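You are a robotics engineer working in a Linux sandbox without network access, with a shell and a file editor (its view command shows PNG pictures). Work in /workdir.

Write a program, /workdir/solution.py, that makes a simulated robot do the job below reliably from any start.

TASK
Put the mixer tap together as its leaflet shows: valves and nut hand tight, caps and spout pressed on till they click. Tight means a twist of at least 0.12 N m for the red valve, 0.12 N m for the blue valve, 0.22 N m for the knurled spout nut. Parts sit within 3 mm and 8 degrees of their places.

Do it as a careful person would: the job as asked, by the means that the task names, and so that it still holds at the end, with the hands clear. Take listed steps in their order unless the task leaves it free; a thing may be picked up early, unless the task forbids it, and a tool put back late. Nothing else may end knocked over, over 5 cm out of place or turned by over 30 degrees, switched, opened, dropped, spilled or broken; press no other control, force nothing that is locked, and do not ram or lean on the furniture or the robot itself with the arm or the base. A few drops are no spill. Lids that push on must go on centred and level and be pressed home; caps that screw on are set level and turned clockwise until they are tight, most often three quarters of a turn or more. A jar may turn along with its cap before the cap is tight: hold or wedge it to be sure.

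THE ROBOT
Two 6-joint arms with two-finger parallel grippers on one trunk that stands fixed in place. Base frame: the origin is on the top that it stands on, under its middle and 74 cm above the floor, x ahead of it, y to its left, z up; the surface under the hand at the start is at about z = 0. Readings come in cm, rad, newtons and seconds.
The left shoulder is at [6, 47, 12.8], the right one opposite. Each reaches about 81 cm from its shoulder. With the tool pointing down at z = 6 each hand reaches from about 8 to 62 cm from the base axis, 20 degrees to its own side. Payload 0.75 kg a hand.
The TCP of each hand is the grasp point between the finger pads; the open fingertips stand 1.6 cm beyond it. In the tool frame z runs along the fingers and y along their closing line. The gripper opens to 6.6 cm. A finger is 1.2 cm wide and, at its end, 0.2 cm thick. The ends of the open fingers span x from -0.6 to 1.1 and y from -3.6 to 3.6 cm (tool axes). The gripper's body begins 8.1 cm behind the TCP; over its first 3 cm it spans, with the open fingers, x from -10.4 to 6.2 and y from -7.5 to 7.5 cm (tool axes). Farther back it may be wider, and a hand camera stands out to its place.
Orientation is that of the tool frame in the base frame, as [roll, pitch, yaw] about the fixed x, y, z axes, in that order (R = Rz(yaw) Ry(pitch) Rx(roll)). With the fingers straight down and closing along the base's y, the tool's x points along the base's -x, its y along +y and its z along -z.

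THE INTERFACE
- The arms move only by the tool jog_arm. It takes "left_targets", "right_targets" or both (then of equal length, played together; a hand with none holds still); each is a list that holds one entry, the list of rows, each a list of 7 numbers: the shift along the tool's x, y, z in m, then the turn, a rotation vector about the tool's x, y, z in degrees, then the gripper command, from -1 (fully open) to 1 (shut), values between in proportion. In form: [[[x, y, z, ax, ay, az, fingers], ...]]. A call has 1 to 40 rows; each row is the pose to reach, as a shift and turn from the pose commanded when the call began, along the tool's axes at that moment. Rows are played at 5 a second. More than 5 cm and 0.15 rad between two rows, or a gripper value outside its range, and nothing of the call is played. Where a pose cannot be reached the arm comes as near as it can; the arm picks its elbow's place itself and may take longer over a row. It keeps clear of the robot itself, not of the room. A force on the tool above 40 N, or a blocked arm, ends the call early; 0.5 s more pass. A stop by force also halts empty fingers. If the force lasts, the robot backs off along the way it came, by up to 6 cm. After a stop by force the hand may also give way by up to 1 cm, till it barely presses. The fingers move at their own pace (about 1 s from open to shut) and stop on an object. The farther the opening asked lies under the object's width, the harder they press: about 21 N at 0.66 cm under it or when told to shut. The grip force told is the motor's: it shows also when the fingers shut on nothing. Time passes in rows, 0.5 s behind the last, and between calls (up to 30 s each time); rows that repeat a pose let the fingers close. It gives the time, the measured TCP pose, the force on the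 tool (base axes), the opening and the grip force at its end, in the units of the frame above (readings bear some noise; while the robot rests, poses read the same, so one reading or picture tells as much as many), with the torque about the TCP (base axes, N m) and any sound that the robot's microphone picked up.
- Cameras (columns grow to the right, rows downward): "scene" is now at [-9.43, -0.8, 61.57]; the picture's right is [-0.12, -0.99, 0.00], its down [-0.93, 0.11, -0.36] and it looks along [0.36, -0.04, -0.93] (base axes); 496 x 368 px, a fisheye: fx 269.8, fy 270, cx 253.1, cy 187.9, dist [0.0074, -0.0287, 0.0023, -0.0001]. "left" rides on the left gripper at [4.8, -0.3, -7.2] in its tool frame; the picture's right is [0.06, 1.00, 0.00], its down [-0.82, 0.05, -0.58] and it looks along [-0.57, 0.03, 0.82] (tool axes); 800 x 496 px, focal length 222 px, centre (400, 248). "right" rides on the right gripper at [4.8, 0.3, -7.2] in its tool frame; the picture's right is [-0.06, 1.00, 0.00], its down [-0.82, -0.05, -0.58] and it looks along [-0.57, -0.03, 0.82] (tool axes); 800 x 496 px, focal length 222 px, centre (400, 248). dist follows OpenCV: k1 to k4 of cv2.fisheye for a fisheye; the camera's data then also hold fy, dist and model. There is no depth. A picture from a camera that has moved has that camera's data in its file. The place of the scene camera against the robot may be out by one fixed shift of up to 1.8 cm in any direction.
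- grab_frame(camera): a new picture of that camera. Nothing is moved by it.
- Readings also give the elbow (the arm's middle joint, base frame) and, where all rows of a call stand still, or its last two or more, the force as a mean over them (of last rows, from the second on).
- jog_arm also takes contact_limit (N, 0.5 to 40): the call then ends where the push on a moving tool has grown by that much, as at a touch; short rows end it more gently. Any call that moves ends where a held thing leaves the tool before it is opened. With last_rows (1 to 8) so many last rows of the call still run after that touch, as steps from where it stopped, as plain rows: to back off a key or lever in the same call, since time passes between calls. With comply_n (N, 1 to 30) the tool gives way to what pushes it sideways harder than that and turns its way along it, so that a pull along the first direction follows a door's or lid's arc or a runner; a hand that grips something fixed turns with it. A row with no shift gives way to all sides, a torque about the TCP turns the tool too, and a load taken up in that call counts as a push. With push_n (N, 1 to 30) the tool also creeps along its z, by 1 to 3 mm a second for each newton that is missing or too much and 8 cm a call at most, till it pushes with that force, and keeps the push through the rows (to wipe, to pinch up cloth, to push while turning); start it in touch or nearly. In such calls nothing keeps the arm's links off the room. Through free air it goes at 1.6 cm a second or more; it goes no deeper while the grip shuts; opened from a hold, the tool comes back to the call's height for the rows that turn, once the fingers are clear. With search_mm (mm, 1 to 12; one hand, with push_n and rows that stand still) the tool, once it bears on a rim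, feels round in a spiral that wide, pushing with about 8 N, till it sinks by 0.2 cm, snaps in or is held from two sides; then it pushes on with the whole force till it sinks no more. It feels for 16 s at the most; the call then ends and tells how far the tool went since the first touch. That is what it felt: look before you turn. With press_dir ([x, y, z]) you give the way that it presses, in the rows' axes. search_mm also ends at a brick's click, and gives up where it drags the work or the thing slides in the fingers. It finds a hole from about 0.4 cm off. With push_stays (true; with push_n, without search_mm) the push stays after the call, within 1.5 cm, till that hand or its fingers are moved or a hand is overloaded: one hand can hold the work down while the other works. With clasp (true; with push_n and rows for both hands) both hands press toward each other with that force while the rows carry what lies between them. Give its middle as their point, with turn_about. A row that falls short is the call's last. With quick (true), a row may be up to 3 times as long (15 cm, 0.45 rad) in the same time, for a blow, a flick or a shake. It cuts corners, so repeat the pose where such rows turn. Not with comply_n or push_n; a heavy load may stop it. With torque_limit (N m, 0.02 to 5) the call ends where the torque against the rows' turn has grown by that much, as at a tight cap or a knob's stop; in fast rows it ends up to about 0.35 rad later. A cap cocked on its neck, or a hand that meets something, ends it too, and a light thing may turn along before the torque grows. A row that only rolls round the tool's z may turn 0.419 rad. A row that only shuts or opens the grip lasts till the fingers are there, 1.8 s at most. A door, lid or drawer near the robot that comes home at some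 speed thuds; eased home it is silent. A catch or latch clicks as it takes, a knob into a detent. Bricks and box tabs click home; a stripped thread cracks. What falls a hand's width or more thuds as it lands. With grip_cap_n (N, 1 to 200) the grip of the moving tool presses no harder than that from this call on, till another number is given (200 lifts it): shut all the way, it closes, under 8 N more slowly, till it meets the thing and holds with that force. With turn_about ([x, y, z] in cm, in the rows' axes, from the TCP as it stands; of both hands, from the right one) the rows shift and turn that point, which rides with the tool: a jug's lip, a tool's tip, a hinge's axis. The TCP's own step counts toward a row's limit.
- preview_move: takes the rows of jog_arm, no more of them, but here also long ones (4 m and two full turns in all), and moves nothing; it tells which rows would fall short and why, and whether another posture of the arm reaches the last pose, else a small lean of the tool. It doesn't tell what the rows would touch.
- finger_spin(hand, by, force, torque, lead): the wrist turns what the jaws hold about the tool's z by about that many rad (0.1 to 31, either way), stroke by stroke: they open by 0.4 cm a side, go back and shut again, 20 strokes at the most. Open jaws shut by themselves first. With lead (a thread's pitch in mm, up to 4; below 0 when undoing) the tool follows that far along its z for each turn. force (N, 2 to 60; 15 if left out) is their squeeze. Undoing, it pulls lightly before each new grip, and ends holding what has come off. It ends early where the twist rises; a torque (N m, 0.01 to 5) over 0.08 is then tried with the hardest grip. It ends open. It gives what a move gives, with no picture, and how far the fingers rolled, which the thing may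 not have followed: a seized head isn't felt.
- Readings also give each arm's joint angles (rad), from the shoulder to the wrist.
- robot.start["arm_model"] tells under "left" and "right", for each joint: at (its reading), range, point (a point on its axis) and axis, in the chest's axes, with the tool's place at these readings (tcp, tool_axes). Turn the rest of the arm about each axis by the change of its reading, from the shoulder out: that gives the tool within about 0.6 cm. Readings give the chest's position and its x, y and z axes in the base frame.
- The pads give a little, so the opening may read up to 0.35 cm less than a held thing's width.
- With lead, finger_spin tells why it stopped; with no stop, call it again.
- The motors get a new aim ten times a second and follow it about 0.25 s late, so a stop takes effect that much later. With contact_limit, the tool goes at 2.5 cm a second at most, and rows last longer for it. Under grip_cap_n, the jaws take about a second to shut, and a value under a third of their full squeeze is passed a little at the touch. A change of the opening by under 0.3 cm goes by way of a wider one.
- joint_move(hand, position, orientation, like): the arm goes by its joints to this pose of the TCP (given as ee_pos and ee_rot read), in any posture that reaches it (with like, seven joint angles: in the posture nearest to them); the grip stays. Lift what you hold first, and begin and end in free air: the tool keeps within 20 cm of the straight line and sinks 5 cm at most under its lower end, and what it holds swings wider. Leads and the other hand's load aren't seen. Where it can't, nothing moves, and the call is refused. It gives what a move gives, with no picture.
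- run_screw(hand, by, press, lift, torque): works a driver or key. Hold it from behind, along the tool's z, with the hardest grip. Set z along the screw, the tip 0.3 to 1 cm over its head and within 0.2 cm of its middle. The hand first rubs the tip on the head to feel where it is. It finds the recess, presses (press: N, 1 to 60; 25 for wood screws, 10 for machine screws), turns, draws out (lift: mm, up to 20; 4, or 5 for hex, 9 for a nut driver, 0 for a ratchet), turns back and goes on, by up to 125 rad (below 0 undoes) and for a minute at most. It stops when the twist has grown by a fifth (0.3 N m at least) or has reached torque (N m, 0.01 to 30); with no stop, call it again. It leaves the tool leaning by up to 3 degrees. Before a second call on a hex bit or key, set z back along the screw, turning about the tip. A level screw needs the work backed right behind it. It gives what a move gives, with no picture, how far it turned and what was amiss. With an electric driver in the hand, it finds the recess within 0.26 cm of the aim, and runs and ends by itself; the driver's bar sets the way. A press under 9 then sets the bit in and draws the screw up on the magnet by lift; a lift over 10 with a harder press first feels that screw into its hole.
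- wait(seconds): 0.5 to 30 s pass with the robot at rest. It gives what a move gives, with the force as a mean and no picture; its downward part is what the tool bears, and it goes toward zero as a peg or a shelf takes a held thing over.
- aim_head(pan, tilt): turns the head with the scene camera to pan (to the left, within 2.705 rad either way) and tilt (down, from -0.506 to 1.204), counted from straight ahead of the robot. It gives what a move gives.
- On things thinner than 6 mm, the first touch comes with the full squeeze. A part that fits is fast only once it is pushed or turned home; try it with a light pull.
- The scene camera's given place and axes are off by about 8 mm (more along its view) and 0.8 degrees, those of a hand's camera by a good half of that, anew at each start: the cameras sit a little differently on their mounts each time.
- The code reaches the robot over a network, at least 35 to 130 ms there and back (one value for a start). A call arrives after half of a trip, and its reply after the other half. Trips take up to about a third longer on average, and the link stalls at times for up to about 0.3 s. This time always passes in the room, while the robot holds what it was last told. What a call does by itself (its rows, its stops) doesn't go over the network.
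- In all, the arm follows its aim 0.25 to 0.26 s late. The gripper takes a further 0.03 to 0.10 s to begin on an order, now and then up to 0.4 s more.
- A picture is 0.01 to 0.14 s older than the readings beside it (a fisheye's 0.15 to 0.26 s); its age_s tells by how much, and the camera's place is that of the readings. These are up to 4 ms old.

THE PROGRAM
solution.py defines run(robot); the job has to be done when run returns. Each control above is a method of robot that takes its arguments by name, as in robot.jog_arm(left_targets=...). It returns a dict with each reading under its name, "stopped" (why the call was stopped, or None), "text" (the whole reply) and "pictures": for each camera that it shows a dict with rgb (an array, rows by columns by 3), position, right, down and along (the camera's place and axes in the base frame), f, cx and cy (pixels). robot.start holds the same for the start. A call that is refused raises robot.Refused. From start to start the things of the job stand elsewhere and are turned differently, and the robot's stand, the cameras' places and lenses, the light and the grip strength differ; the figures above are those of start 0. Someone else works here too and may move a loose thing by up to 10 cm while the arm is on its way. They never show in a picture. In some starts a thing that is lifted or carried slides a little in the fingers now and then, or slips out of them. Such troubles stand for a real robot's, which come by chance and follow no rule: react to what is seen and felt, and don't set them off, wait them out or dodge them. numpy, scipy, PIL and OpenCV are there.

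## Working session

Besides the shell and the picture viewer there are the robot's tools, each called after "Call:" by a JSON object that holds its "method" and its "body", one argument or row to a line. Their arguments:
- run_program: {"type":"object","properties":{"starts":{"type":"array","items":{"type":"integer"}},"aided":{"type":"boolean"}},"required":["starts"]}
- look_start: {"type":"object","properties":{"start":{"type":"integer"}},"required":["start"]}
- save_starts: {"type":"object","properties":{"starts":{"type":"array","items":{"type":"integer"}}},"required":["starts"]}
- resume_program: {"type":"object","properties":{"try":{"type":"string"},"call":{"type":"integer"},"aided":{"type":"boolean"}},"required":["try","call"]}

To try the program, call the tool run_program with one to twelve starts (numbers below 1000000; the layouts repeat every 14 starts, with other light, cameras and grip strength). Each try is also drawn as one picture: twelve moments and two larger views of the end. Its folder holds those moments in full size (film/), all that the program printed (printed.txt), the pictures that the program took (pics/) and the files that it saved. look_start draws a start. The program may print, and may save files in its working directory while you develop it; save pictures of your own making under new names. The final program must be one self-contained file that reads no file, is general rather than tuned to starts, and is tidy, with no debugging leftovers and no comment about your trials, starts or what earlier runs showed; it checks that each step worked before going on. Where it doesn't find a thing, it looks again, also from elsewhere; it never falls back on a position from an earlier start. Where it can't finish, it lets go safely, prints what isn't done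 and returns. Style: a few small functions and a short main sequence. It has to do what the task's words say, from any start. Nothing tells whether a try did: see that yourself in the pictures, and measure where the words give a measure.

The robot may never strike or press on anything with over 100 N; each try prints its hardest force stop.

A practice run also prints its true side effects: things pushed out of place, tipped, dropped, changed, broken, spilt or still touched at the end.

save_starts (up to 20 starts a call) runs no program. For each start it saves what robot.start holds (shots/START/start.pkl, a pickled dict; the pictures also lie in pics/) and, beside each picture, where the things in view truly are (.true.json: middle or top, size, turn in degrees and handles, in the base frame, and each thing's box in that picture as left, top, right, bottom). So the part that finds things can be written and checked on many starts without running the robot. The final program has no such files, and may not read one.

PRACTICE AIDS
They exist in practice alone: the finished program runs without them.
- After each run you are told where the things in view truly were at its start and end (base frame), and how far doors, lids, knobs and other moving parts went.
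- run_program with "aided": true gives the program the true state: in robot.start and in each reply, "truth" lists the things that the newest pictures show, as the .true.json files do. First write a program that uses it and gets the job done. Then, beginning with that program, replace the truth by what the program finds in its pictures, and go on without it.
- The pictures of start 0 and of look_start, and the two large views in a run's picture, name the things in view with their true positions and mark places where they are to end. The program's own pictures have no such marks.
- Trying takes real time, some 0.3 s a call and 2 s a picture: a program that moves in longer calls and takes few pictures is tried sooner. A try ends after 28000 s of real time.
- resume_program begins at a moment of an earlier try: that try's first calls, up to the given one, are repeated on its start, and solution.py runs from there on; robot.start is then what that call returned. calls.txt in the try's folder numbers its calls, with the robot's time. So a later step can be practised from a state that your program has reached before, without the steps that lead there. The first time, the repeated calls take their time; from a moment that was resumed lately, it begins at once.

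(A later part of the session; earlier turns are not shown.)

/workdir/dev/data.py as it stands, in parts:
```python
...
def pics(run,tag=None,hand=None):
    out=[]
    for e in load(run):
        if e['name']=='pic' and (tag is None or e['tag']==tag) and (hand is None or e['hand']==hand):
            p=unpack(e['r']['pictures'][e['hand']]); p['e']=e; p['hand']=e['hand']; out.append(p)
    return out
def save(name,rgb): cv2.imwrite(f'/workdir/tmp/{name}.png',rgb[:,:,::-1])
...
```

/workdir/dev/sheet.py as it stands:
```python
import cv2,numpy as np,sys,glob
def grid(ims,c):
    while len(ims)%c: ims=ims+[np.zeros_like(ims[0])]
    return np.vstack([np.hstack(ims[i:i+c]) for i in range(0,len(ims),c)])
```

```bash
cd /workdir && cat dev/vis.py dev/data.py
```

```text
import cv2
import numpy as np
from scipy.spatial import ConvexHull
from scipy.spatial.transform import Rotation as Rot

def frame(p=(0, 0, 0), turn=(0, 0, 0)):
    T = np.eye(4); T[:3, :3] = Rot.from_rotvec(np.array(turn, float)).as_matrix(); T[:3, 3] = p
    return T
def twist(v): return frame(v[:3], v[3:6])
def untwist(T): return np.r_[T[:3, 3], Rot.from_matrix(T[:3, :3]).as_rotvec()]
def move(T, X): return X @ T[:3, :3].T + T[:3, 3]
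inv = np.linalg.inv
def unit(v): return v / (np.linalg.norm(v, axis=-1, keepdims=True) + 1e-12)

class Pic:
    def __init__(s, p):
        s.rgb = p['rgb']; s.img = cv2.GaussianBlur(p['rgb'].astype('f4'), (0, 0), 0.6)
        s.read = np.eye(4); s.read[:3] = np.column_stack([p['right'], p['down'], p['along'], p['position']])
        s.read = twist(untwist(s.read)); s.T = s.read.copy()
        s.f = np.array([p['f'], p.get('fy', p['f'])]); s.c = np.array([p['cx'], p['cy']]) - 0.5; s.dist = p.get('dist')
        s.free = np.ones(s.rgb.shape[:2], 'u1')
    def lens(s, Y):
        if s.dist is None: return Y[..., :2] / np.maximum(Y[..., 2:], 0.1) * s.f + s.c
        r = np.hypot(Y[..., :1], Y[..., 1:2]) + 1e-9; t = np.arctan2(r, Y[..., 2:])
        return Y[..., :2] / r * t * np.polyval([*s.dist[::-1], 1], t * t) * s.f + s.c
    def project(s, X): return s.lens((X - s.T[:3, 3]) @ s.T[:3, :3])
    def rays(s, uv):
        m = (np.asarray(uv, float) - s.c) / s.f
        if s.dist is not None:
            r = np.linalg.norm(m, axis=-1, keepdims=True) + 1e-9; t = r
            for _ in range(5): t = r / np.polyval([*s.dist[::-1], 1], t * t)
            m = m / r * np.tan(np.minimum(t, 1.5))
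        return unit(np.concatenate([m, np.ones_like(m[..., :1])], -1)) @ s.T[:3, :3].T
    def on_plane(s, uv, z):
        d = s.rays(uv); return s.T[:3, 3] + d * (z - s.T[2, 3]) / d[..., 2:]
    def at(s, im, uv, mode=cv2.INTER_LINEAR):
        m = np.asarray(uv, 'f4').reshape(-1, uv.shape[-2], 2)
        return cv2.remap(im, m, None, mode).reshape(uv.shape[:-1] + im.shape[2:])

COLOUR = dict(wood=(190, 140, 80), brass=(190, 150, 50), red=(190, 40, 35), blue=(45, 85, 175), green=(50, 150, 60), white=(215, 215, 210),
              table=(150, 155, 158), chrome=(150, 155, 158), black=(35, 35, 35), bore=(50, 30, 20), any=(0, 0, 0), rim=(0, 0, 0))
MAT = list(COLOUR)
def contrast(a, b):
    if a == b: return np.zeros(3)
    if {a, b} & {'black', 'bore'}: return np.ones(3) / 3 * (-1 if a in ('black', 'bore') else 1)
    if {a, b} & {'any', 'rim'} or {a, b} == {'chrome', 'table'} or {a, b} == {'wood', 'brass'}: return np.full(3, np.nan)
    ca, cb = np.array(COLOUR[a], float), np.array(COLOUR[b], float)
    if {a, b} <= {'white', 'table', 'chrome'}: return np.ones(3) / 3 * (1 if a == 'white' else -1)
    d = ca / ca.sum() - cb / cb.sum(); m = unit(ca + cb)
    return unit(d - m * (d @ m)) * 1.2
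INK = np.array([[contrast(a, b) for b in MAT] for a in MAT])

class Solid:
    def __init__(s, V, mat):
        s.V = np.asarray(V, float); s.mat = MAT.index(mat)
        E = ConvexHull(s.V).equations; s.planes = E[np.unique(E.round(5), axis=0, return_index=True)[1]]
        s.mid = s.V.mean(0); s.size = np.linalg.norm(s.V - s.mid, axis=1).max()
def circle(r, z, n=32, at=(0, 0)):
    a = np.arange(n) * 2 * np.pi / n
    return np.column_stack([at[0] + r * np.cos(a), at[1] + r * np.sin(a), np.full(n, z)])
def lathe(mat, *profile, n=32, at=(0, 0)): return Solid(np.vstack([circle(r, z, n, at) for r, z in profile]), mat)
def cyl(mat, r, z0, z1, **k): return lathe(mat, (r, z0), (r, z1), **k)
def disc(mat, r, z, **k): return cyl(mat, r, z, z + 0.01, **k)
def box(mat, xs, ys, zs): return Solid([(x, y, z) for x in xs for y in ys for z in zs], mat)

def first_hit(solids, eye, dirs):
    best = np.full(len(dirs), np.inf); which = np.full(len(dirs), -1)
    for i, s in enumerate(solids):
        w = s.mid - eye; near = np.flatnonzero(w @ w - (dirs @ w) ** 2 < s.size ** 2)
        if not len(near): continue
        a = s.planes[:, :3] @ eye + s.planes[:, 3]; b = dirs[near] @ s.planes[:, :3].T + 1e-12; t = -a / b
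        t0 = np.where(b < 0, t, 0).max(1); t1 = np.where(b > 0, t, np.inf).min(1)
        ok = (t0 < t1) & (t0 < best[near]); best[near[ok]] = t0[ok]; which[near[ok]] = i
    return which, best

def outline(pic, solids, T, gap=4.0, ground='table'):
    """edge samples: X (object frame), normals in picture, ink, (solid, vertex a, vertex b, share)"""
    C = inv(pic.T) @ T; out = []
    for i, s in enumerate(solids):
        Y = move(C, s.V)
        if Y[:, 2].max() < 1: continue
        d = unit(C[:3, :3] @ s.mid + C[:3, 3]) if Y[:, 2].min() < 0.5 else None
        E = np.linalg.inv(C)[:3, 3]; w = unit(s.mid - E)
        if Y[:, 2].min() < 0.5:
            w = s.planes[np.argmax(s.planes[:, :3] @ E + s.planes[:, 3]), :3] * -1
        else: w = C[2, :3]
        u = unit(np.cross(w, [0.3, 0.5, 0.81])); v = np.cross(w, u); D = s.V - E
        h = cv2.convexHull((np.column_stack([D @ u, D @ v]) / np.maximum(D @ w, 1e-3)[:, None]).astype('f4'), returnPoints=False)[:, 0]
        h2 = np.roll(h, -1); L = np.linalg.norm(s.V[h2] - s.V[h], axis=1) / np.linalg.norm(D[h] + D[h2], axis=1) * 2 * pic.f[0]
        cum = np.r_[0, np.cumsum(L)]; t = np.interp(np.arange(gap / 2, cum[-1], gap), cum, np.arange(len(cum)))
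        k = np.minimum(t.astype(int), len(h) - 1); t = (t - k)[:, None]; A, B = s.V[h[k]], s.V[h2[k]]
        out.append(np.column_stack([A + (B - A) * t, unit(B - A), np.full(len(k), i), h[k], h2[k], t]))
    if not out: return None
    S = np.vstack(out); Y = move(C, S[:, :3]); uv = pic.lens(Y)
    ok = (Y[:, 2] > 1) & (pic.at(pic.free, np.clip(uv, -9, 9999), cv2.INTER_NEAREST) > 0); S, Y, uv = S[ok], Y[ok], uv[ok]
    if not len(S): return None
    tan = unit(pic.lens(Y + 0.01 * S[:, 3:6] @ C[:3, :3].T) - uv); n = np.column_stack([tan[:, 1], -tan[:, 0]])
    Ti = inv(T); eye = move(Ti, pic.T[:3, 3]); mats = np.array([s.mat for s in solids] + [MAT.index(ground)])
    hit = first_hit(solids, eye, pic.rays(np.vstack([uv - 0.5 * n, uv + 1.2 * n])) @ T[:3, :3])[0].reshape(2, -1)
    ink = INK[mats[hit[0]], mats[hit[1]]]; ok = (hit[0] == S[:, 6]) & (ink != 0).any(1)
    return dict(X=S[ok, :3], n=n[ok], ink=ink[ok], src=S[ok, 6:])

def profiles(pic, uv, E, reach):
    k = np.arange(-reach - 1, reach + 2); P = uv[:, None] + k[:, None] * E['n'][:, None]; t = E['n'][:, None, ::-1] * [1, -1]
    I = (pic.at(pic.img, P) + pic.at(pic.img, P + t) + pic.at(pic.img, P - t)) / 3
    D = (I[:, :-2] - I[:, 2:]) / (I[:, 1:-1].mean(2, keepdims=True) * 0.5 + 60)
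    signed = np.einsum('nkc,nc->nk', D, E['ink'])
    g = np.where(np.isnan(signed), np.linalg.norm(D, axis=2) * 0.5, np.maximum(signed, 0))
    return g * pic.at(pic.free, P[:, 1:-1], cv2.INTER_NEAREST)

def match(pic, uv, E, reach):
    g = profiles(pic, uv, E, reach + 1); a, b, c = g[:, :-2], g[:, 1:-1], g[:, 2:]; k = np.arange(-reach, reach + 1)
    s = np.where((b > a) & (b >= c), b / (b + 0.15), 0); j = (s * np.exp(-(k / reach) ** 2)).argmax(1); i = np.arange(len(j))
    a, b, c = a[i, j], b[i, j], c[i, j]
    return k[j] + np.clip(0.5 * (a - c) / (a - 2 * b + c - 1e-9), -.5, .5), s[i, j] * (b > 0.03)

def fit(pic, solids, T, sigma, reaches=(12, 8, 5, 3, 3, 2), gap=4.0, about=np.eye(4), ground='table', T0=None):
    """pose T (object->base) refined by edges. prior sigma on twist in the frame `about` (object frame)."""
    T0 = T if T0 is None else T0; A, Ai = about, inv(about); v = untwist(Ai @ inv(T0) @ T @ A); W0 = np.diag(1 / np.asarray(sigma, float) ** 2)
    at = lambda v: T0 @ A @ twist(v) @ Ai
    for reach in reaches:
        E = outline(pic, solids, at(v), gap, ground)
        if E is None or len(E['X']) < 8: return T, 0, None
        uv = pic.project(move(at(v), E['X'])); d, s = match(pic, uv, E, reach)
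        J = np.column_stack([((pic.project(move(at(v + e), E['X'])) - uv) * E['n']).sum(1) / 1e-4 for e in np.eye(6) * 1e-4])
        step = np.zeros(6)
        for c in (1.0, 0.6, 0.4, 0.3):
            r = d - J @ step; w = s / (1 + (r / max(c * reach, 0.7)) ** 2) ** 2 * 0.5 / (1 + 0.02 * reach ** 2)
            H = J.T @ (J * w[:, None]); step = np.linalg.solve(H + W0, J.T @ (w * d) - W0 @ v)
        v = v + step
    r = d - J @ step; E.update(target=uv + d[:, None] * E['n'], s=s, r=r, H=H)
    return at(v), np.mean(s * np.exp(-0.5 * r ** 2)), E

def draw(pic, solids, T, im=None, k=1, col=(0, 255, 0), gap=2.0):
    im = cv2.resize(pic.rgb, None, fx=k, fy=k, interpolation=cv2.INTER_CUBIC) if im is None else im
    E = outline(pic, solids, T, gap)
    if E is not None:
        for u, v in (pic.project(move(T, E['X'])) + 0.5) * k - 0.5: cv2.circle(im, (int(round(u)), int(round(v))), 0, col, 1)
    return im
import sys; sys.path.insert(0,'/workdir/dev')
from probe import *
from sheet import grid
import glob
np.set_printoptions(precision=2,suppress=True,linewidth=200)
def load(run): return pickle.load(open(f'/workdir/runs/{run}/log.pkl','rb'))
def pics(run,tag=None,hand=None):
    out=[]
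    for e in load(run):
        if e['name']=='pic' and (tag is None or e['tag']==tag) and (hand is None or e['hand']==hand):
            p=unpack(e['r']['pictures'][e['hand']]); p['e']=e; p['hand']=e['hand']; out.append(p)
    return out
def save(name,rgb): cv2.imwrite(f'/workdir/tmp/{name}.png',rgb[:,:,::-1])
def zoom(im,x0,y0,x1,y1,k,ticks=20):
    z=cv2.resize(np.ascontiguousarray(im[y0:y1,x0:x1]),None,fx=k,fy=k,interpolation=cv2.INTER_CUBIC)
    if ticks:
        for x in range(-(-x0//ticks)*ticks,x1,ticks):
            X=int((x-x0+.5)*k); cv2.line(z,(X,0),(X,6),(255,0,255),1); cv2.putText(z,str(x),(X-12,18),0,0.35,(255,0,255),1)
        for y in range(-(-y0//ticks)*ticks,y1,ticks):
            Y=int((y-y0+.5)*k); cv2.line(z,(0,Y),(6,Y),(255,0,255),1); cv2.putText(z,str(y),(8,Y+4),0,0.35,(255,0,255),1)
    return z
```

```bash
cd /workdir && cat dev/jig0.py dev/jig2.py dev/fing.py dev/cal5.py dev/cal4.py dev/ba.py dev/sheet.py; ls start0 start0/pics shots/0 shots/0/pics; cat shots/0/pics/000_scene.true.json | head -c 1800
```

```text
from data import *
from vis import *
G=dict(bx0=-5.3,bx1=5.3,by=15,bz=2.5,ax=2.0,ay=12,az=3.2,sp=9.5,pr=1.7,pz=6.0,lr=1.25,lz=6.4,br=1.0,px0=-4.6,px1=-3.2,py0=7,py1=12,mr=1.7,mz=6.0,mlz=6.4,mbr=1.0,mlr=1.25)
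def jig(G):
    g=type('G',(),G)
    S=[box('wood',(g.bx0,g.bx1),(-g.by,g.by),(0,g.bz)),box('brass',(-g.ax,g.ax),(-g.ay,g.ay),(g.bz,g.az)),
       box('red',(g.px0,g.px1),(g.py0,g.py1),(g.bz,g.bz+.02)),box('blue',(g.px0,g.px1),(-g.py1,-g.py0),(g.bz,g.bz+.02))]
    for y in (-g.sp,0,g.sp):
        pr,pz,lr,lz,br=(g.pr,g.pz,g.lr,g.lz,g.br) if y else (g.mr,g.mz,g.mlr,g.mlz,g.mbr)
        S+=[cyl('brass',pr,g.az,pz,at=(0,y)),disc('rim',pr,pz,at=(0,y)),cyl('brass',lr,pz,lz,at=(0,y)),disc('bore',br,lz,at=(0,y))]
    return S
def finger_mask(p):
    dark=(cv2.GaussianBlur(p.rgb,(0,0),1.5).max(2)<95).astype('u1'); dark=cv2.morphologyEx(dark,cv2.MORPH_OPEN,np.ones((5,5)))
    return dark
def classes(p):
    l=np.log(p.img+12); a=l[...,0]-l[...,1]; b=l[...,1]-l[...,2]
    red=(a>0.75)&(b<0.4); blue=(a+b<-0.6)&(b<-0.25); warm=(a+b>0.4)&~red&(a>0); 
    return red,blue,warm
def coarse(p,S,T,rng,sig,about):
    red,blue,warm=classes(p); maps={'red':red,'blue':blue,'wood':warm,'brass':warm,'rim':warm,'table':~(red|blue|warm)}
    g=type('G',(),G); X=[];M=[];W=[]
    pts=lambda xs,ys,z:[(x,y,z) for x in xs for y in ys]
    sets=[('red',pts([-3.9],np.linspace(7.3,11.7,6),2.5),3),('blue',pts([-3.9],-np.linspace(7.3,11.7,6),2.5),3),
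      ('wood',pts([-4.9,4.9],np.linspace(-14.5,14.5,14),2.5)+pts(np.linspace(-4,4,4),[-14.5,14.5],2.5)+pts([-3.9],[-12.6,-6.4,6.4,12.6],2.5),1),
      ('table',pts([6.0],np.linspace(-14.5,14.5,14),2.5)+pts([-6.0],np.linspace(-14.5,14.5,14),0)+pts(np.linspace(-4,4,4),[-16.5,16.5],1),1)]
    best=np.zeros(6); Ai=inv(about)
    for blur,sc in ((10,1),(6,.5),(4,.25),(2,.12),(1.5,.06)):
        V=best+rng.normal(size=(1500,6))*sig*sc; V[0]=best
        Ts=np.tile(np.eye(4),(len(V),1,1)); Ts[:,:3,:3]=Rot.from_rotvec(V[:,3:]).as_matrix(); Ts[:,:3,3]=V[:,:3]; Ts=T@about@Ts@Ai
        sco=-0.3*((V/sig)**2).sum(1)
        for m,X,w in sets:
            X=np.array(X); uv=np.clip(p.project(np.einsum('nij,kj->nki',Ts[:,:3,:3],X)+Ts[:,None,:3,3]),-99,2000)
            im=cv2.GaussianBlur(((maps[m]-0.3)*p.free).astype('f4'),(0,0),blur); sco=sco+w*p.at(im,uv).sum(1)
        best=V[sco.argmax()]
    return T@about@twist(best)@Ai
def getpics(run,tag):
    out=[]; A=pics(run)
    for h in SIDE:
        Ps=[a for a in A if a['hand']==h and a['e']['r'][h+'_width']>6.5]
        m=np.percentile([cv2.GaussianBlur(a['rgb'],(0,0),1).max(2) for a in Ps],80,axis=0)<100
        free=1-cv2.dilate(m.astype('u1'),np.ones((9,9),'u1')); free[:3]=free[-3:]=0; free[:,:3]=free[:,-3:]=0
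        for a in Ps:
            if a['e']['tag'] in tag:
                p=Pic(a); p.free=free; p.hand=h; p.e=a['e']; out.append(p)
    return out
if __name__=='__main__':
    S=jig(G); rng=np.random.default_rng(0)
    P=getpics('006_start0',['jig']); ims=[]
    for p in P[::6]:
        T=frame([33.3,-4.3,0]); tcp=np.array(p.e['r'][p.hand+'_ee_pos']); about=frame(tcp-T[:3,3])
        T1=coarse(p,S,T,rng,np.array([1,1,.7,.06,.06,.06]),about)
        T2,q,E=fit(p,S,T1,[2,2,2,.1,.1,.1]); print(q,untwist(inv(about)@inv(T)@T2@about)*[1,1,1,57,57,57])
        ims.append(draw(p,S,T2)[::-1,::-1])
    save('a',grid(ims,2))
from jig0 import *
from ba import *
G.update(bx0=-5.31,bx1=5.06,by=15.13,bz=2.53,ax=1.86,ay=12.0,az=3.52,pr=1.78,pz=6.16,lr=1.25,lz=6.56,br=0.985,px0=-4.9,px1=-3.55,py0=6.97,py1=12.01,mr=1.8,mz=6.14,mlz=6.54,mbr=.985,mlr=1.25)
if __name__=='__main__':
  S=jig(G); rng=np.random.default_rng(0); out={}
  for k,c in ((0,[33.3,-4.3,0]),(3,[38.3,-4.3,0]),(4,[38.3,-4.3,0]),(2,[33.3,-9.3,0]),(7,[33.3,-14.3,0]),(10,[38.3,-14.3,0])):
    items={'left':[],'right':[]}
    for p in getpics(f'006_start{k}',['jig','survey']):
        T=frame(c); tcp=np.array(p.e['r'][p.hand+'_ee_pos']); about=frame(tcp-T[:3,3]); best=(0,)
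        for tr in range(3):
            T1=coarse(p,S,T,rng,np.array([1.5,1.5,.7,.06,.06,.06]),about)
            T2,q,E=fit(p,S,T1,[2,2,2,.1,.1,.1])
            if q>best[0]: best=(q,T2,E)
            if q>.48: break
        if best[0]>0.42 and len(best[2]['X'])>200:
            items[p.hand].append([p,best[1]])
            e=p.e; out.setdefault((k,p.hand),[]).append(dict(read=p.read,C=inv(p.read)@best[1],H=best[2]['H'],q=ik(p.hand,*pose(e['r'],p.hand)),qc=ik(p.hand,*e['cmd'][p.hand]),pose=pose(e['r'],p.hand),tag=e['tag'],c=c,n=len(best[2]['X'])))
    for h in SIDE:
        print(k,h,len(items[h]),end=' '); refine_geometry(jig,dict(G),['by','bz','lz'],items[h],(3,2,2),focal=True)
  pickle.dump(out,open('tmp/cal.pkl','wb'))
from data import *
from vis import *
from ba import *
def TT(p,R): T=np.eye(4); T[:3,:3]=R; T[:3,3]=p; return T
F=dict(a0=.55,a1=-.55,b0=1.3,b1=-1.3,t=1.3,c0=1.3,tt=.15,zt=1.6,y0=0,y1=0)
def fingers(F,w):
    g=type('G',(),F)
    return [Solid([(x,s*(w/2+y),z) for x,y,z in ((g.a0,g.y0,g.zt),(g.a1,g.y0,g.zt),(g.a0,g.tt,g.zt),(g.a1,g.tt,g.zt),(g.b0,g.y1,-1.5),(g.b1,g.y1,-1.5),(g.c0,g.t,-1.5),(g.b1,g.t,-1.5))],'black') for s in (-1,1)]
if __name__=='__main__':
  from scipy.optimize import least_squares
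  cams=[]
  for k in (0,2,3,4,7,10):
    for h in SIDE:
        L=[]
        for a in pics(f'006_start{k}','fingers',h)[1:]:
            p=Pic(a); p.T=inv(TT(*pose(a['e']['r'],h)))@p.read; p.w=a['e']['r'][h+'_width']; p.free[290:]=0; p.free[:,:int(400-p.w*12-60)]=0; p.free[:,int(400+p.w*12+60):]=0; L.append(p)
        cams.append([L,np.zeros(6)])
  sg=np.array([.4,.4,.4,.008,.008,.008]); keys=['a0','a1','b1','t','c0','y0','y1']
  for c in cams:
    p=c[0][-1]; S=fingers(F,p.w); E=outline(p,S,np.eye(4),2); rng=np.random.default_rng(0); V=rng.normal(size=(3000,3))*.5
    dark=cv2.GaussianBlur((p.img.max(2)<90).astype('f4'),(0,0),1.5); uv=p.project(E['X']+V[:,None])
    c[1][:3]=V[(p.at(dark,uv-2*E['n'])-p.at(dark,uv+2*E['n'])).sum(1).argmax()]
  for reach in (10,8,6,5,4,3,3,2,2):
    obs=[]
    for i,(L,v) in enumerate(cams):
        for p in L:
            T=twist(v); E=outline(p,fingers(F,p.w),T,3); uv=p.project(move(T,E['X'])); d,s=match(p,uv,E,reach); obs.append((i,p,E,uv+d[:,None]*E['n'],s))
    n=len(keys)
    def res(x):
        F2={**F,**dict(zip(keys,x))}; out=[]; S0=fingers(F2,0); V0=np.vstack([s.V for s in S0])
        for i,p,E,tg,s in obs:
            V=V0+np.repeat([-1,1],8)[:,None]*[0,p.w/2,0]; j=E['src'][:,:3].astype(int); t=E['src'][:,3:]
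            X=V[j[:,0]*8+j[:,1]]*(1-t)+V[j[:,0]*8+j[:,2]]*t
            out.append(((p.project(move(twist(x[n+6*i:n+6*i+6]),X))-tg)*E['n']).sum(1)*s)
        r=np.concatenate(out); res.r=r; r=np.sign(r)*np.sqrt(np.log1p((r/(reach*.3))**2))*reach*.3
        return np.r_[r,(x[n:].reshape(-1,6)/sg).ravel(),(x[0]+x[1])*100]
    x=least_squares(res,np.r_[[F[k] for k in keys],np.ravel([c[1] for c in cams])],max_nfev=4).x
    F.update(zip(keys,x))
    for i,c in enumerate(cams): c[1]=x[n+6*i:n+6*i+6]
  print({k:round(float(v),3) for k,v in F.items()},np.median(abs(res.r)))
  for c in cams: print(c[1]*[1,1,1,57,57,57])
  ims=[draw(p,fingers(F,p.w),twist(c[1]),k=2,col=(255,0,0))[340:640,500:1100] for c in cams[::4] for p in c[0][::3]]
  save('a',grid(ims,2))
from cal2 import *
JIG={0:(33.33,-4),2:(33.33,-9),3:(38.33,-4),4:(38.33,-4),7:(33.33,-9),10:(38.33,-14)}
FV=np.array([[0.05,-0.19,-0.25,0.21,-0.15,0.31],[0.99,0.45,-0.22,-0.04,-0.27,-0.41],[0.16,-0.19,0.49,0.08,-0.24,-0.09],[0.34,0.19,0.04,-0.56,0.22,-0.45],[0.44,0.18,-0.1,0.3,-0.38,0.05],[1.12,0.15,-0.14,-0.53,0.17,-0.41],[0.42,-0.07,-0.53,0.3,-0.02,-0.03],[0.35,0.26,0.45,-0.22,0.44,0.2],[0.69,-0.24,-0.33,0.19,-0.07,-0.46],[0.88,0.09,0.01,-0.32,-0.13,-0.35],[-0.13,-0.04,0.27,0.41,0.38,0.12],[0.7,0.44,0.09,-0.69,-0.04,-0.58]])/[1,1,1,57,57,57]
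FV=dict(zip([(k,h) for k in (0,2,3,4,7,10) for h in SIDE],FV))
Y={}
for (k,h),L in D.items():
    ys=[]
    for d in L:
        d['c']=np.r_[JIG[k],0]; C=TT(d['C'][:3,3]*9/9.5,d['C'][:3,:3]); tool=TT(*d['pose'])
        true=frame(d['c'])@inv(C)@inv(d['read'])@tool@twist(FV[k,h])@frame([-.33,0,0])
        ys.append(np.r_[true[:3,3]-tool[:3,3],rotv(true[:3,:3]@tool[:3,:3].T)])
    Y[k,h]=y=np.array(ys); print(k,h[0],'mean',y.mean(0)*[1,1,1,57,57,57],'sd',y.std(0)*[1,1,1,57,57,57])
def loo(mode,show=False):
    rs=[];r2=[]
    for (k,h),L in D.items():
        y=Y[k,h]; A=np.array([design(h,d,mode) for d in L]); W=1/np.array([.1,.1,.1,.004,.004,.004])
        Aw=A*W[:,None]; yw=y*W; lam=np.diag((Aw**2).mean((0,1))+1e-6)*1e-3
        for i in range(len(L)):
            m=np.arange(len(L))!=i; B=Aw[m].reshape(-1,A.shape[2]); x=np.linalg.solve(B.T@B+lam,B.T@yw[m].ravel())
            (rs if L[i]['tag']=='jig' else r2).append(y[i]-A[i]@x)
        if show: print(k,h[0],x[:6]*57,x[6:]*([1,1,1,57,57,57] if mode[1]!='g' and mode[1]!='wp' else 1))
    print(mode,np.median(abs(np.array(rs)),0)*1.48*[10,10,10,57,57,57],np.median(abs(np.array(r2)),0)*1.48*[10,10,10,57,57,57])
for mode in (['dq'],['dqr','wp'],['dq','wp'],['dq','w'],['dq','cam'],['dq','g'],['dq','cam','w'],['dq','cam','g'],['dq','cam','wp','g'],['dqr','dqp','cam','wp']): loo(mode)
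loo(['dq','cam'],True);loo(['dq','w'],True)
from jig2 import *
import json
SC=9/9.5
G2={k:v*SC for k,v in G.items()}
def TT(p,R): T=np.eye(4); T[:3,:3]=R; T[:3,3]=p; return T
def ring():
    a=np.arange(13)*np.pi/6; t=circle(.2,0,8)
    sec=lambda b: np.column_stack([(1.5+t[:,0])*np.cos(b),(1.5+t[:,0])*np.sin(b),t[:,1]+.2])
    return [Solid(np.vstack([sec(b),sec(b+np.pi/12),sec(b+np.pi/6)]),'black') for b in a[:-1]]
M={'flow limiter':[cyl('green',.85,0,1.4),disc('any',.4,1.4)],'valve seat':[cyl('white',.85,0,1.4),disc('bore',.4,1.4)],'seal ring':ring(),
   'red index cap':[lathe('red',(1.1,0),(1.1,.9),(.85,1.25))],'blue index cap':[lathe('blue',(1.1,0),(1.1,.9),(.85,1.25))]}
if __name__=='__main__':
  from scipy.optimize import least_squares
  D=pickle.load(open('tmp/cal.pkl','rb')); out={}
  for k in (0,2,3,4,7,10):
    run=f'006_start{k}'; truth={}
    for e in load(run):
        for t in e['r'].get('truth',[]): truth[(t['name'],tuple(t['centre']))]=t
    P=getpics(run,['jig','survey']); obs=[]
    c=np.array(D[(k,'left')][0]['c'])+([0,5,0] if k==7 else 0)
    for p in P:
        d=[d for d in D[(k,p.hand)] if np.allclose(d['read'],p.read)]
        if not d: continue
        C=d[0]['C'].copy(); C[:3,3]*=SC; p.T=frame(c)@inv(C)
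        for (n,x),t in truth.items():
            if n in M and np.linalg.norm(x-p.T[:3,3])<35:
                T=frame([x[0],x[1],t['foot_top_z'][0]]); T2,q,E=fit(p,M[n],T,[1,1,.001,1e-4,1e-4,1e-4],gap=2.5)
                if q>0.45 and len(E['X'])>14: obs.append((p,T[:3,3],T2[:3,3]))
    def res(x):
        J=frame(c+[x[0],x[1],x[4]],[0,0,x[2]])
        return np.concatenate([p.project(move(inv(J),a)*(1+x[3])+c)-p.project(b) for p,a,b in obs])
    s=least_squares(res,np.zeros(5),loss='cauchy'); print(k,len(obs),c[:2]+s.x[:2],s.x[2]*57,'scale',round(s.x[3],4),'dz',round(s.x[4],3),np.median(abs(res(s.x))))
    out[k]=frame(c+[*s.x[:2],0],[0,0,s.x[2]])
  pickle.dump(out,open('tmp/jigs.pkl','wb'))
from vis import *
def refine_geometry(make,G,free,items,reaches,sig=(2,2,2,.1,.1,.1),gsig=0.5,verbose=True,focal=False):
    """items: list of [pic,T]"""
    for reach in reaches:
        S=make(G); Sd=[make({**G,k:G[k]+1e-3}) for k in free]; n=len(free)+1
        H=np.eye(n)/gsig**2; H[-1,-1]=1/.02**2 if focal else 1e12; b=np.zeros(n); qs=[]
        for it in items:
            p,T=it[:2]; sg=it[2] if len(it)>2 else sig; ab=it[3] if len(it)>3 else np.eye(4)
            T,q,E=fit(p,S,T,sg,reaches=(reach,),about=ab); it[1]=T; qs.append(q)
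            if E is None: continue
            src=E['src']; i=src[:,0].astype(int); a=src[:,1].astype(int); c=src[:,2].astype(int); t=src[:,3:]
            def pts(S):
                off=np.cumsum([0]+[len(s.V) for s in S]); V=np.vstack([s.V for s in S]); return V[off[i]+a]*(1-t)+V[off[i]+c]*t
            uv=p.project(move(T,E['X'])); r=((E['target']-uv)*E['n']).sum(1)
            Jg=np.column_stack([((p.project(move(T,pts(s)))-uv)*E['n']).sum(1)/1e-3 for s in Sd]+[((uv-p.c)*E['n']).sum(1)])
            Jp=np.column_stack([((p.project(move(T@ab@twist(e)@inv(ab),E['X']))-uv)*E['n']).sum(1)/1e-4 for e in np.eye(6)*1e-4])
            w=E['s']/(1+(r/max(.5*reach,.8))**2)**2
            A=Jp.T@(Jp*w[:,None])+np.diag(1/np.array(sg)**2); B=Jg.T@(Jp*w[:,None]); K=B@inv(A)
            H+=Jg.T@(Jg*w[:,None])-K@B.T; b+=Jg.T@(w*r)-K@(Jp.T@(w*r))
        d=np.linalg.solve(H,b)
        for k,x in zip(free,d): G[k]+=x
        if focal:
            for it in items: it[0].f=it[0].f*(1+d[-1])
    if verbose: print(round(np.mean(qs),3),{k:round(float(G[k]),2) for k in free},items[0][0].f)
    return qs
import cv2,numpy as np,sys,glob
def grid(ims,c):
    while len(ims)%c: ims=ims+[np.zeros_like(ims[0])]
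    return np.vstack([np.hstack(ims[i:i+c]) for i in range(0,len(ims),c)])
shots/0:
pics
start.pkl

shots/0/pics:
000_left.json
000_left.png
000_left.true.json
000_right.json
000_right.png
000_right.true.json
000_scene.json
000_scene.png
000_scene.true.json

start0:
pics

start0/pics:
000_left.json
000_left.png
000_right.json
000_right.png
000_scene.json
000_scene.png
{"time_s": 0.0, "things": [{"name": "cover plate", "centre": [5.1, -15.7, 0.7], "size": [24.6, 5.2, 1.3], "yaw": -164.0, "tilt": 0, "foot_top_z": [0.0, 1.3], "box": [277, 168, 346, 275]}, {"name": "valve seat", "centre": [20.8, -32.0, 0.7], "size": [1.7, 1.7, 1.4], "yaw": -116.0, "tilt": 0, "foot_top_z": [0.0, 1.4], "box": [356, 149, 364, 158]}, {"name": "seal ring", "centre": [42.8, 27.4, 1.7], "size": [3.4, 3.4, 0.4], "yaw": -94.0, "tilt": 0, "foot_top_z": [1.5, 1.9], "box": [132, 100, 143, 110]}, {"name": "valve seat", "centre": [19.4, -5.2, 0.7], "size": [1.7, 1.7, 1.4], "yaw": -65.0, "tilt": 0, "foot_top_z": [0.0, 1.4], "box": [254, 162, 262, 171]}, {"name": "seal ring", "centre": [42.6, 22.2, 1.7], "size": [3.4, 3.4, 0.4], "yaw": -95.0, "tilt": 0, "foot_top_z": [1.5, 1.9], "box": [148, 97, 160, 107]}, {"name": "flow limiter", "centre": [23.1, 6.5, 0.7], "size": [1.7, 1.7, 1.4], "yaw": 135.0, "tilt": 0, "foot_top_z": [0.0, 1.4], "box": [205, 153, 213, 162]}, {"name": "seal ring", "centre": [42.2, 14.8, 1.7], "size": [3.4, 3.4, 0.4], "yaw": -90.0, "tilt": 0, "foot_top_z": [1.5, 1.9], "box": [173, 94, 185, 105]}, {"name": "valve shroud", "centre": [5.0, 23.1, 2.5], "size": [4.4, 4.4, 5.0], "yaw": -180.0, "tilt": 0, "foot_top_z": [0.0, 5.0], "box": [128, 221, 153, 245]}, {"name": "cross handle", "centre": [27.6, 26.6, 1.0], "size": [5.8, 5.8, 2.0], "yaw": 172.0, "tilt": 0, "foot_top_z": [0.0, 2.0], "box":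 [125, 140, 145, 160]}, {"name": "valve shroud", "centre": [27.3, 18.2, 2.5], "size": [4.4, 4.4, 5.0], "yaw": -65.0, "tilt": 0, "foot_top_z": [0.0, 5.0], "box": [152, 132, 174, 157]}, {"name": "cross handle", "centre": [44.6, -1.9, 1.0], "size": [5.8, 5.8, 2.0], "yaw": 100.0, "tilt": 0, "foot_top_z": [0.0, 2.0], "box": [227, 81, 247, 97]}, {"name": "red valve", "centr
```

View /workdir/start0/pics/000_scene.png

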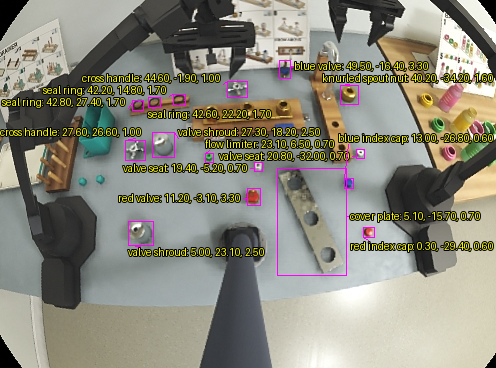

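```bash
cd /workdir && ls runs/004_start0/pics runs/003_start0/pics tmp pics | head -120; cat > dev/t.py <<'E'
from data import *
ims=[p['rgb'][::-1,::-1] for p in pics('006_start0','survey')]
print(len(ims))
save('a',grid([np.ascontiguousarray(i) for i in ims[:6]],2))
E
python dev/t.py
```

```text
pics:

runs/003_start0/pics:
000_left.json
000_left.png
000_right.json
000_right.png
000_scene.json
000_scene.png
003_left.json
003_left.png
006_left.json
006_left.png
008_left.json
008_left.png
010_left.json
010_left.png
012_left.json
012_left.png

runs/004_start0/pics:
000_left.json
000_left.png
000_right.json
000_right.png
000_scene.json
000_scene.png
005_right.json
005_right.png
007_right.json
007_right.png
009_right.json
009_right.png
012_right.json
012_right.png
015_right.json
015_right.png
018_right.json
018_right.png
020_right.json
020_right.png
023_right.json
023_right.png
025_right.json
025_right.png
028_right.json
028_right.png
030_right.json
030_right.png
033_right.json
033_right.png
037_left.json
037_left.png
039_left.json
039_left.png
041_left.json
041_left.png
044_left.json
044_left.png
046_left.json
046_left.png
048_left.json
048_left.png

tmp:
G.pkl
a.png
b.png
c.png
cal.pkl
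jigs.pkl
m0.png
m1.png
s0.png
15Traceback (most recent call last):
  File "/workdir/dev/t.py", line 4, in <module>
    save('a',grid([np.ascontiguousarray(i) for i in ims[:6]],2))
             ~~~~^^^^^^^^^^^^^^^^^^^^^^^^^^^^^^^^^^^^^^^^^^^^^^
  File "/workdir/dev/sheet.py", line 4, in grid
    return np.vstack([np.hstack(ims[i:i+c]) for i in range(0,len(ims),c)])
                      ~~~~~~~~~^^^^^^^^^^^^
    return _nx.concatenate(arrs, 1, dtype=dtype, casting=casting)
           ~~~~~~~~~~~~~~~^^^^^^^^^^^^^^^^^^^^^^^^^^^^^^^^^^^^^^^
ValueError: all the input array dimensions except for the concatenation axis must match exactly, but along dimension 0, the array at index 0 has size 368 and the array at index 1 has size 496
```

View /workdir/tmp/a.png

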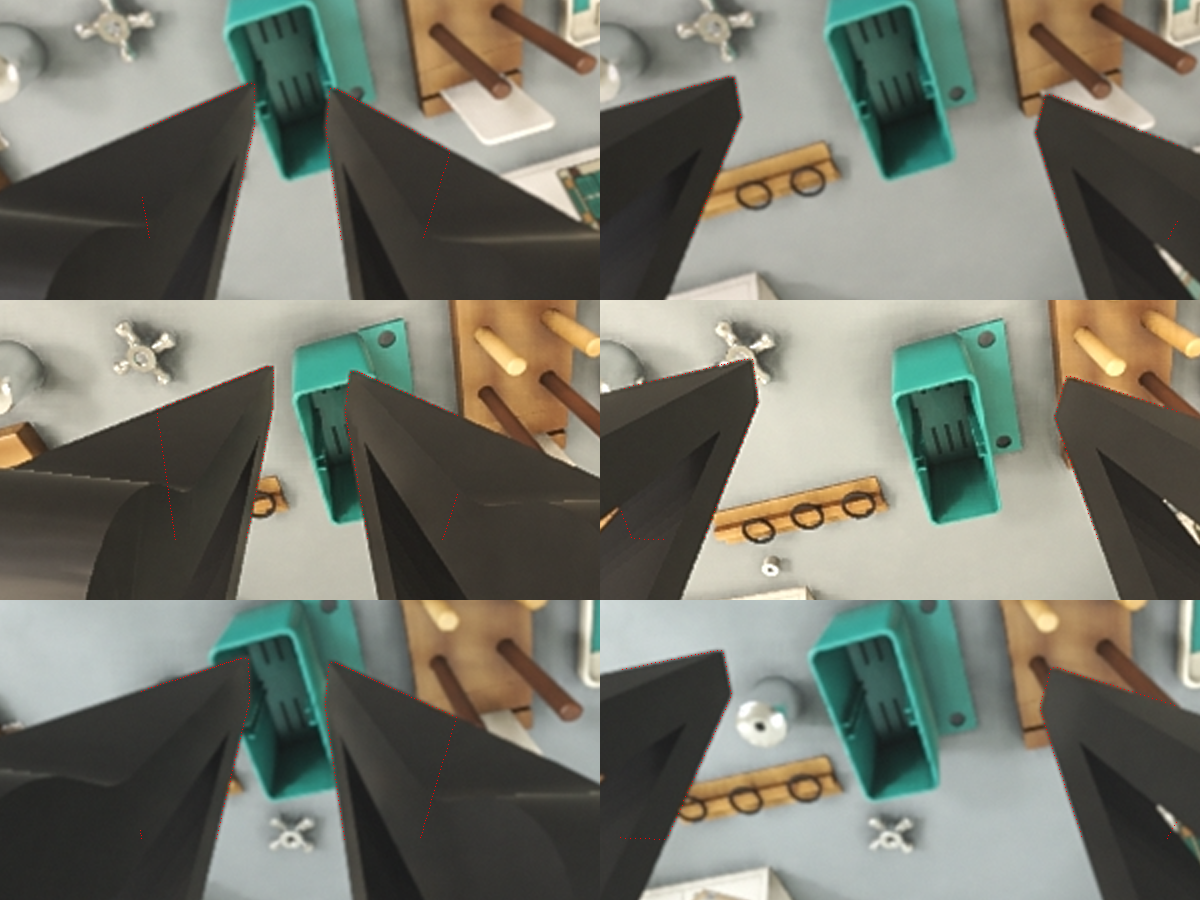

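```bash
cd /workdir && cat > dev/t.py <<'E'
from data import *
P=[p for p in pics('006_start0','survey') if p['hand']!='scene']
for p in P: print(p['hand'],p['e']['r'][p['hand']+'_ee_pos'],np.degrees(p['e']['r'][p['hand']+'_ee_rot']))
ims=[p['rgb'][::-1,::-1] for p in P]
save('a',grid([np.ascontiguousarray(ims[i]) for i in (0,3,7,10)],2))
fs=sorted(glob.glob('runs/004_start0/pics/0*_right.png'))[1:]+sorted(glob.glob('runs/004_start0/pics/0*_left.png'))[1:]
save('b',grid([cv2.putText(np.ascontiguousarray(cv2.imread(f)[::-1,::-1,::-1][120:420,220:580]),f[-13:-4],(5,15),0,.5,(255,0,255),1) for f in fs[:16]],4))
E
python dev/t.py
```

```text
left [20.03, 30.14, 24.1] [179.79  -9.68 179.79]
left [29.79, 29.98, 25.72] [179.68 -10.2  179.91]
left [29.99, 15.1, 23.54] [ 179.28  -10.43 -179.91]
left [18.21, 14.83, 20.88] [ 177.9   -10.77 -179.68]
left [18.14, 17.76, 20.97] [-179.62  -11.8   100.27]
left [12.09, 24.81, 21.38] [-178.76  -11.     50.08]
left [24.94, 15.13, 21.56] [179.91 -10.6  119.63]
right [20.02, -30.15, 24.05] [-179.91  -10.03  180.02]
right [29.71, -29.98, 25.51] [-179.68  -10.71  179.91]
right [30.07, -15.18, 23.33] [-179.39  -10.49  179.91]
right [18.27, -14.84, 20.96] [-178.3   -10.83  179.79]
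right [18.18, -17.75, 21.05] [ 179.68  -11.8  -100.27]
right [12.1, -24.83, 21.53] [179.16 -10.71 -50.42]
right [24.9, -15.14, 21.5] [-179.79  -10.77 -119.81]
```

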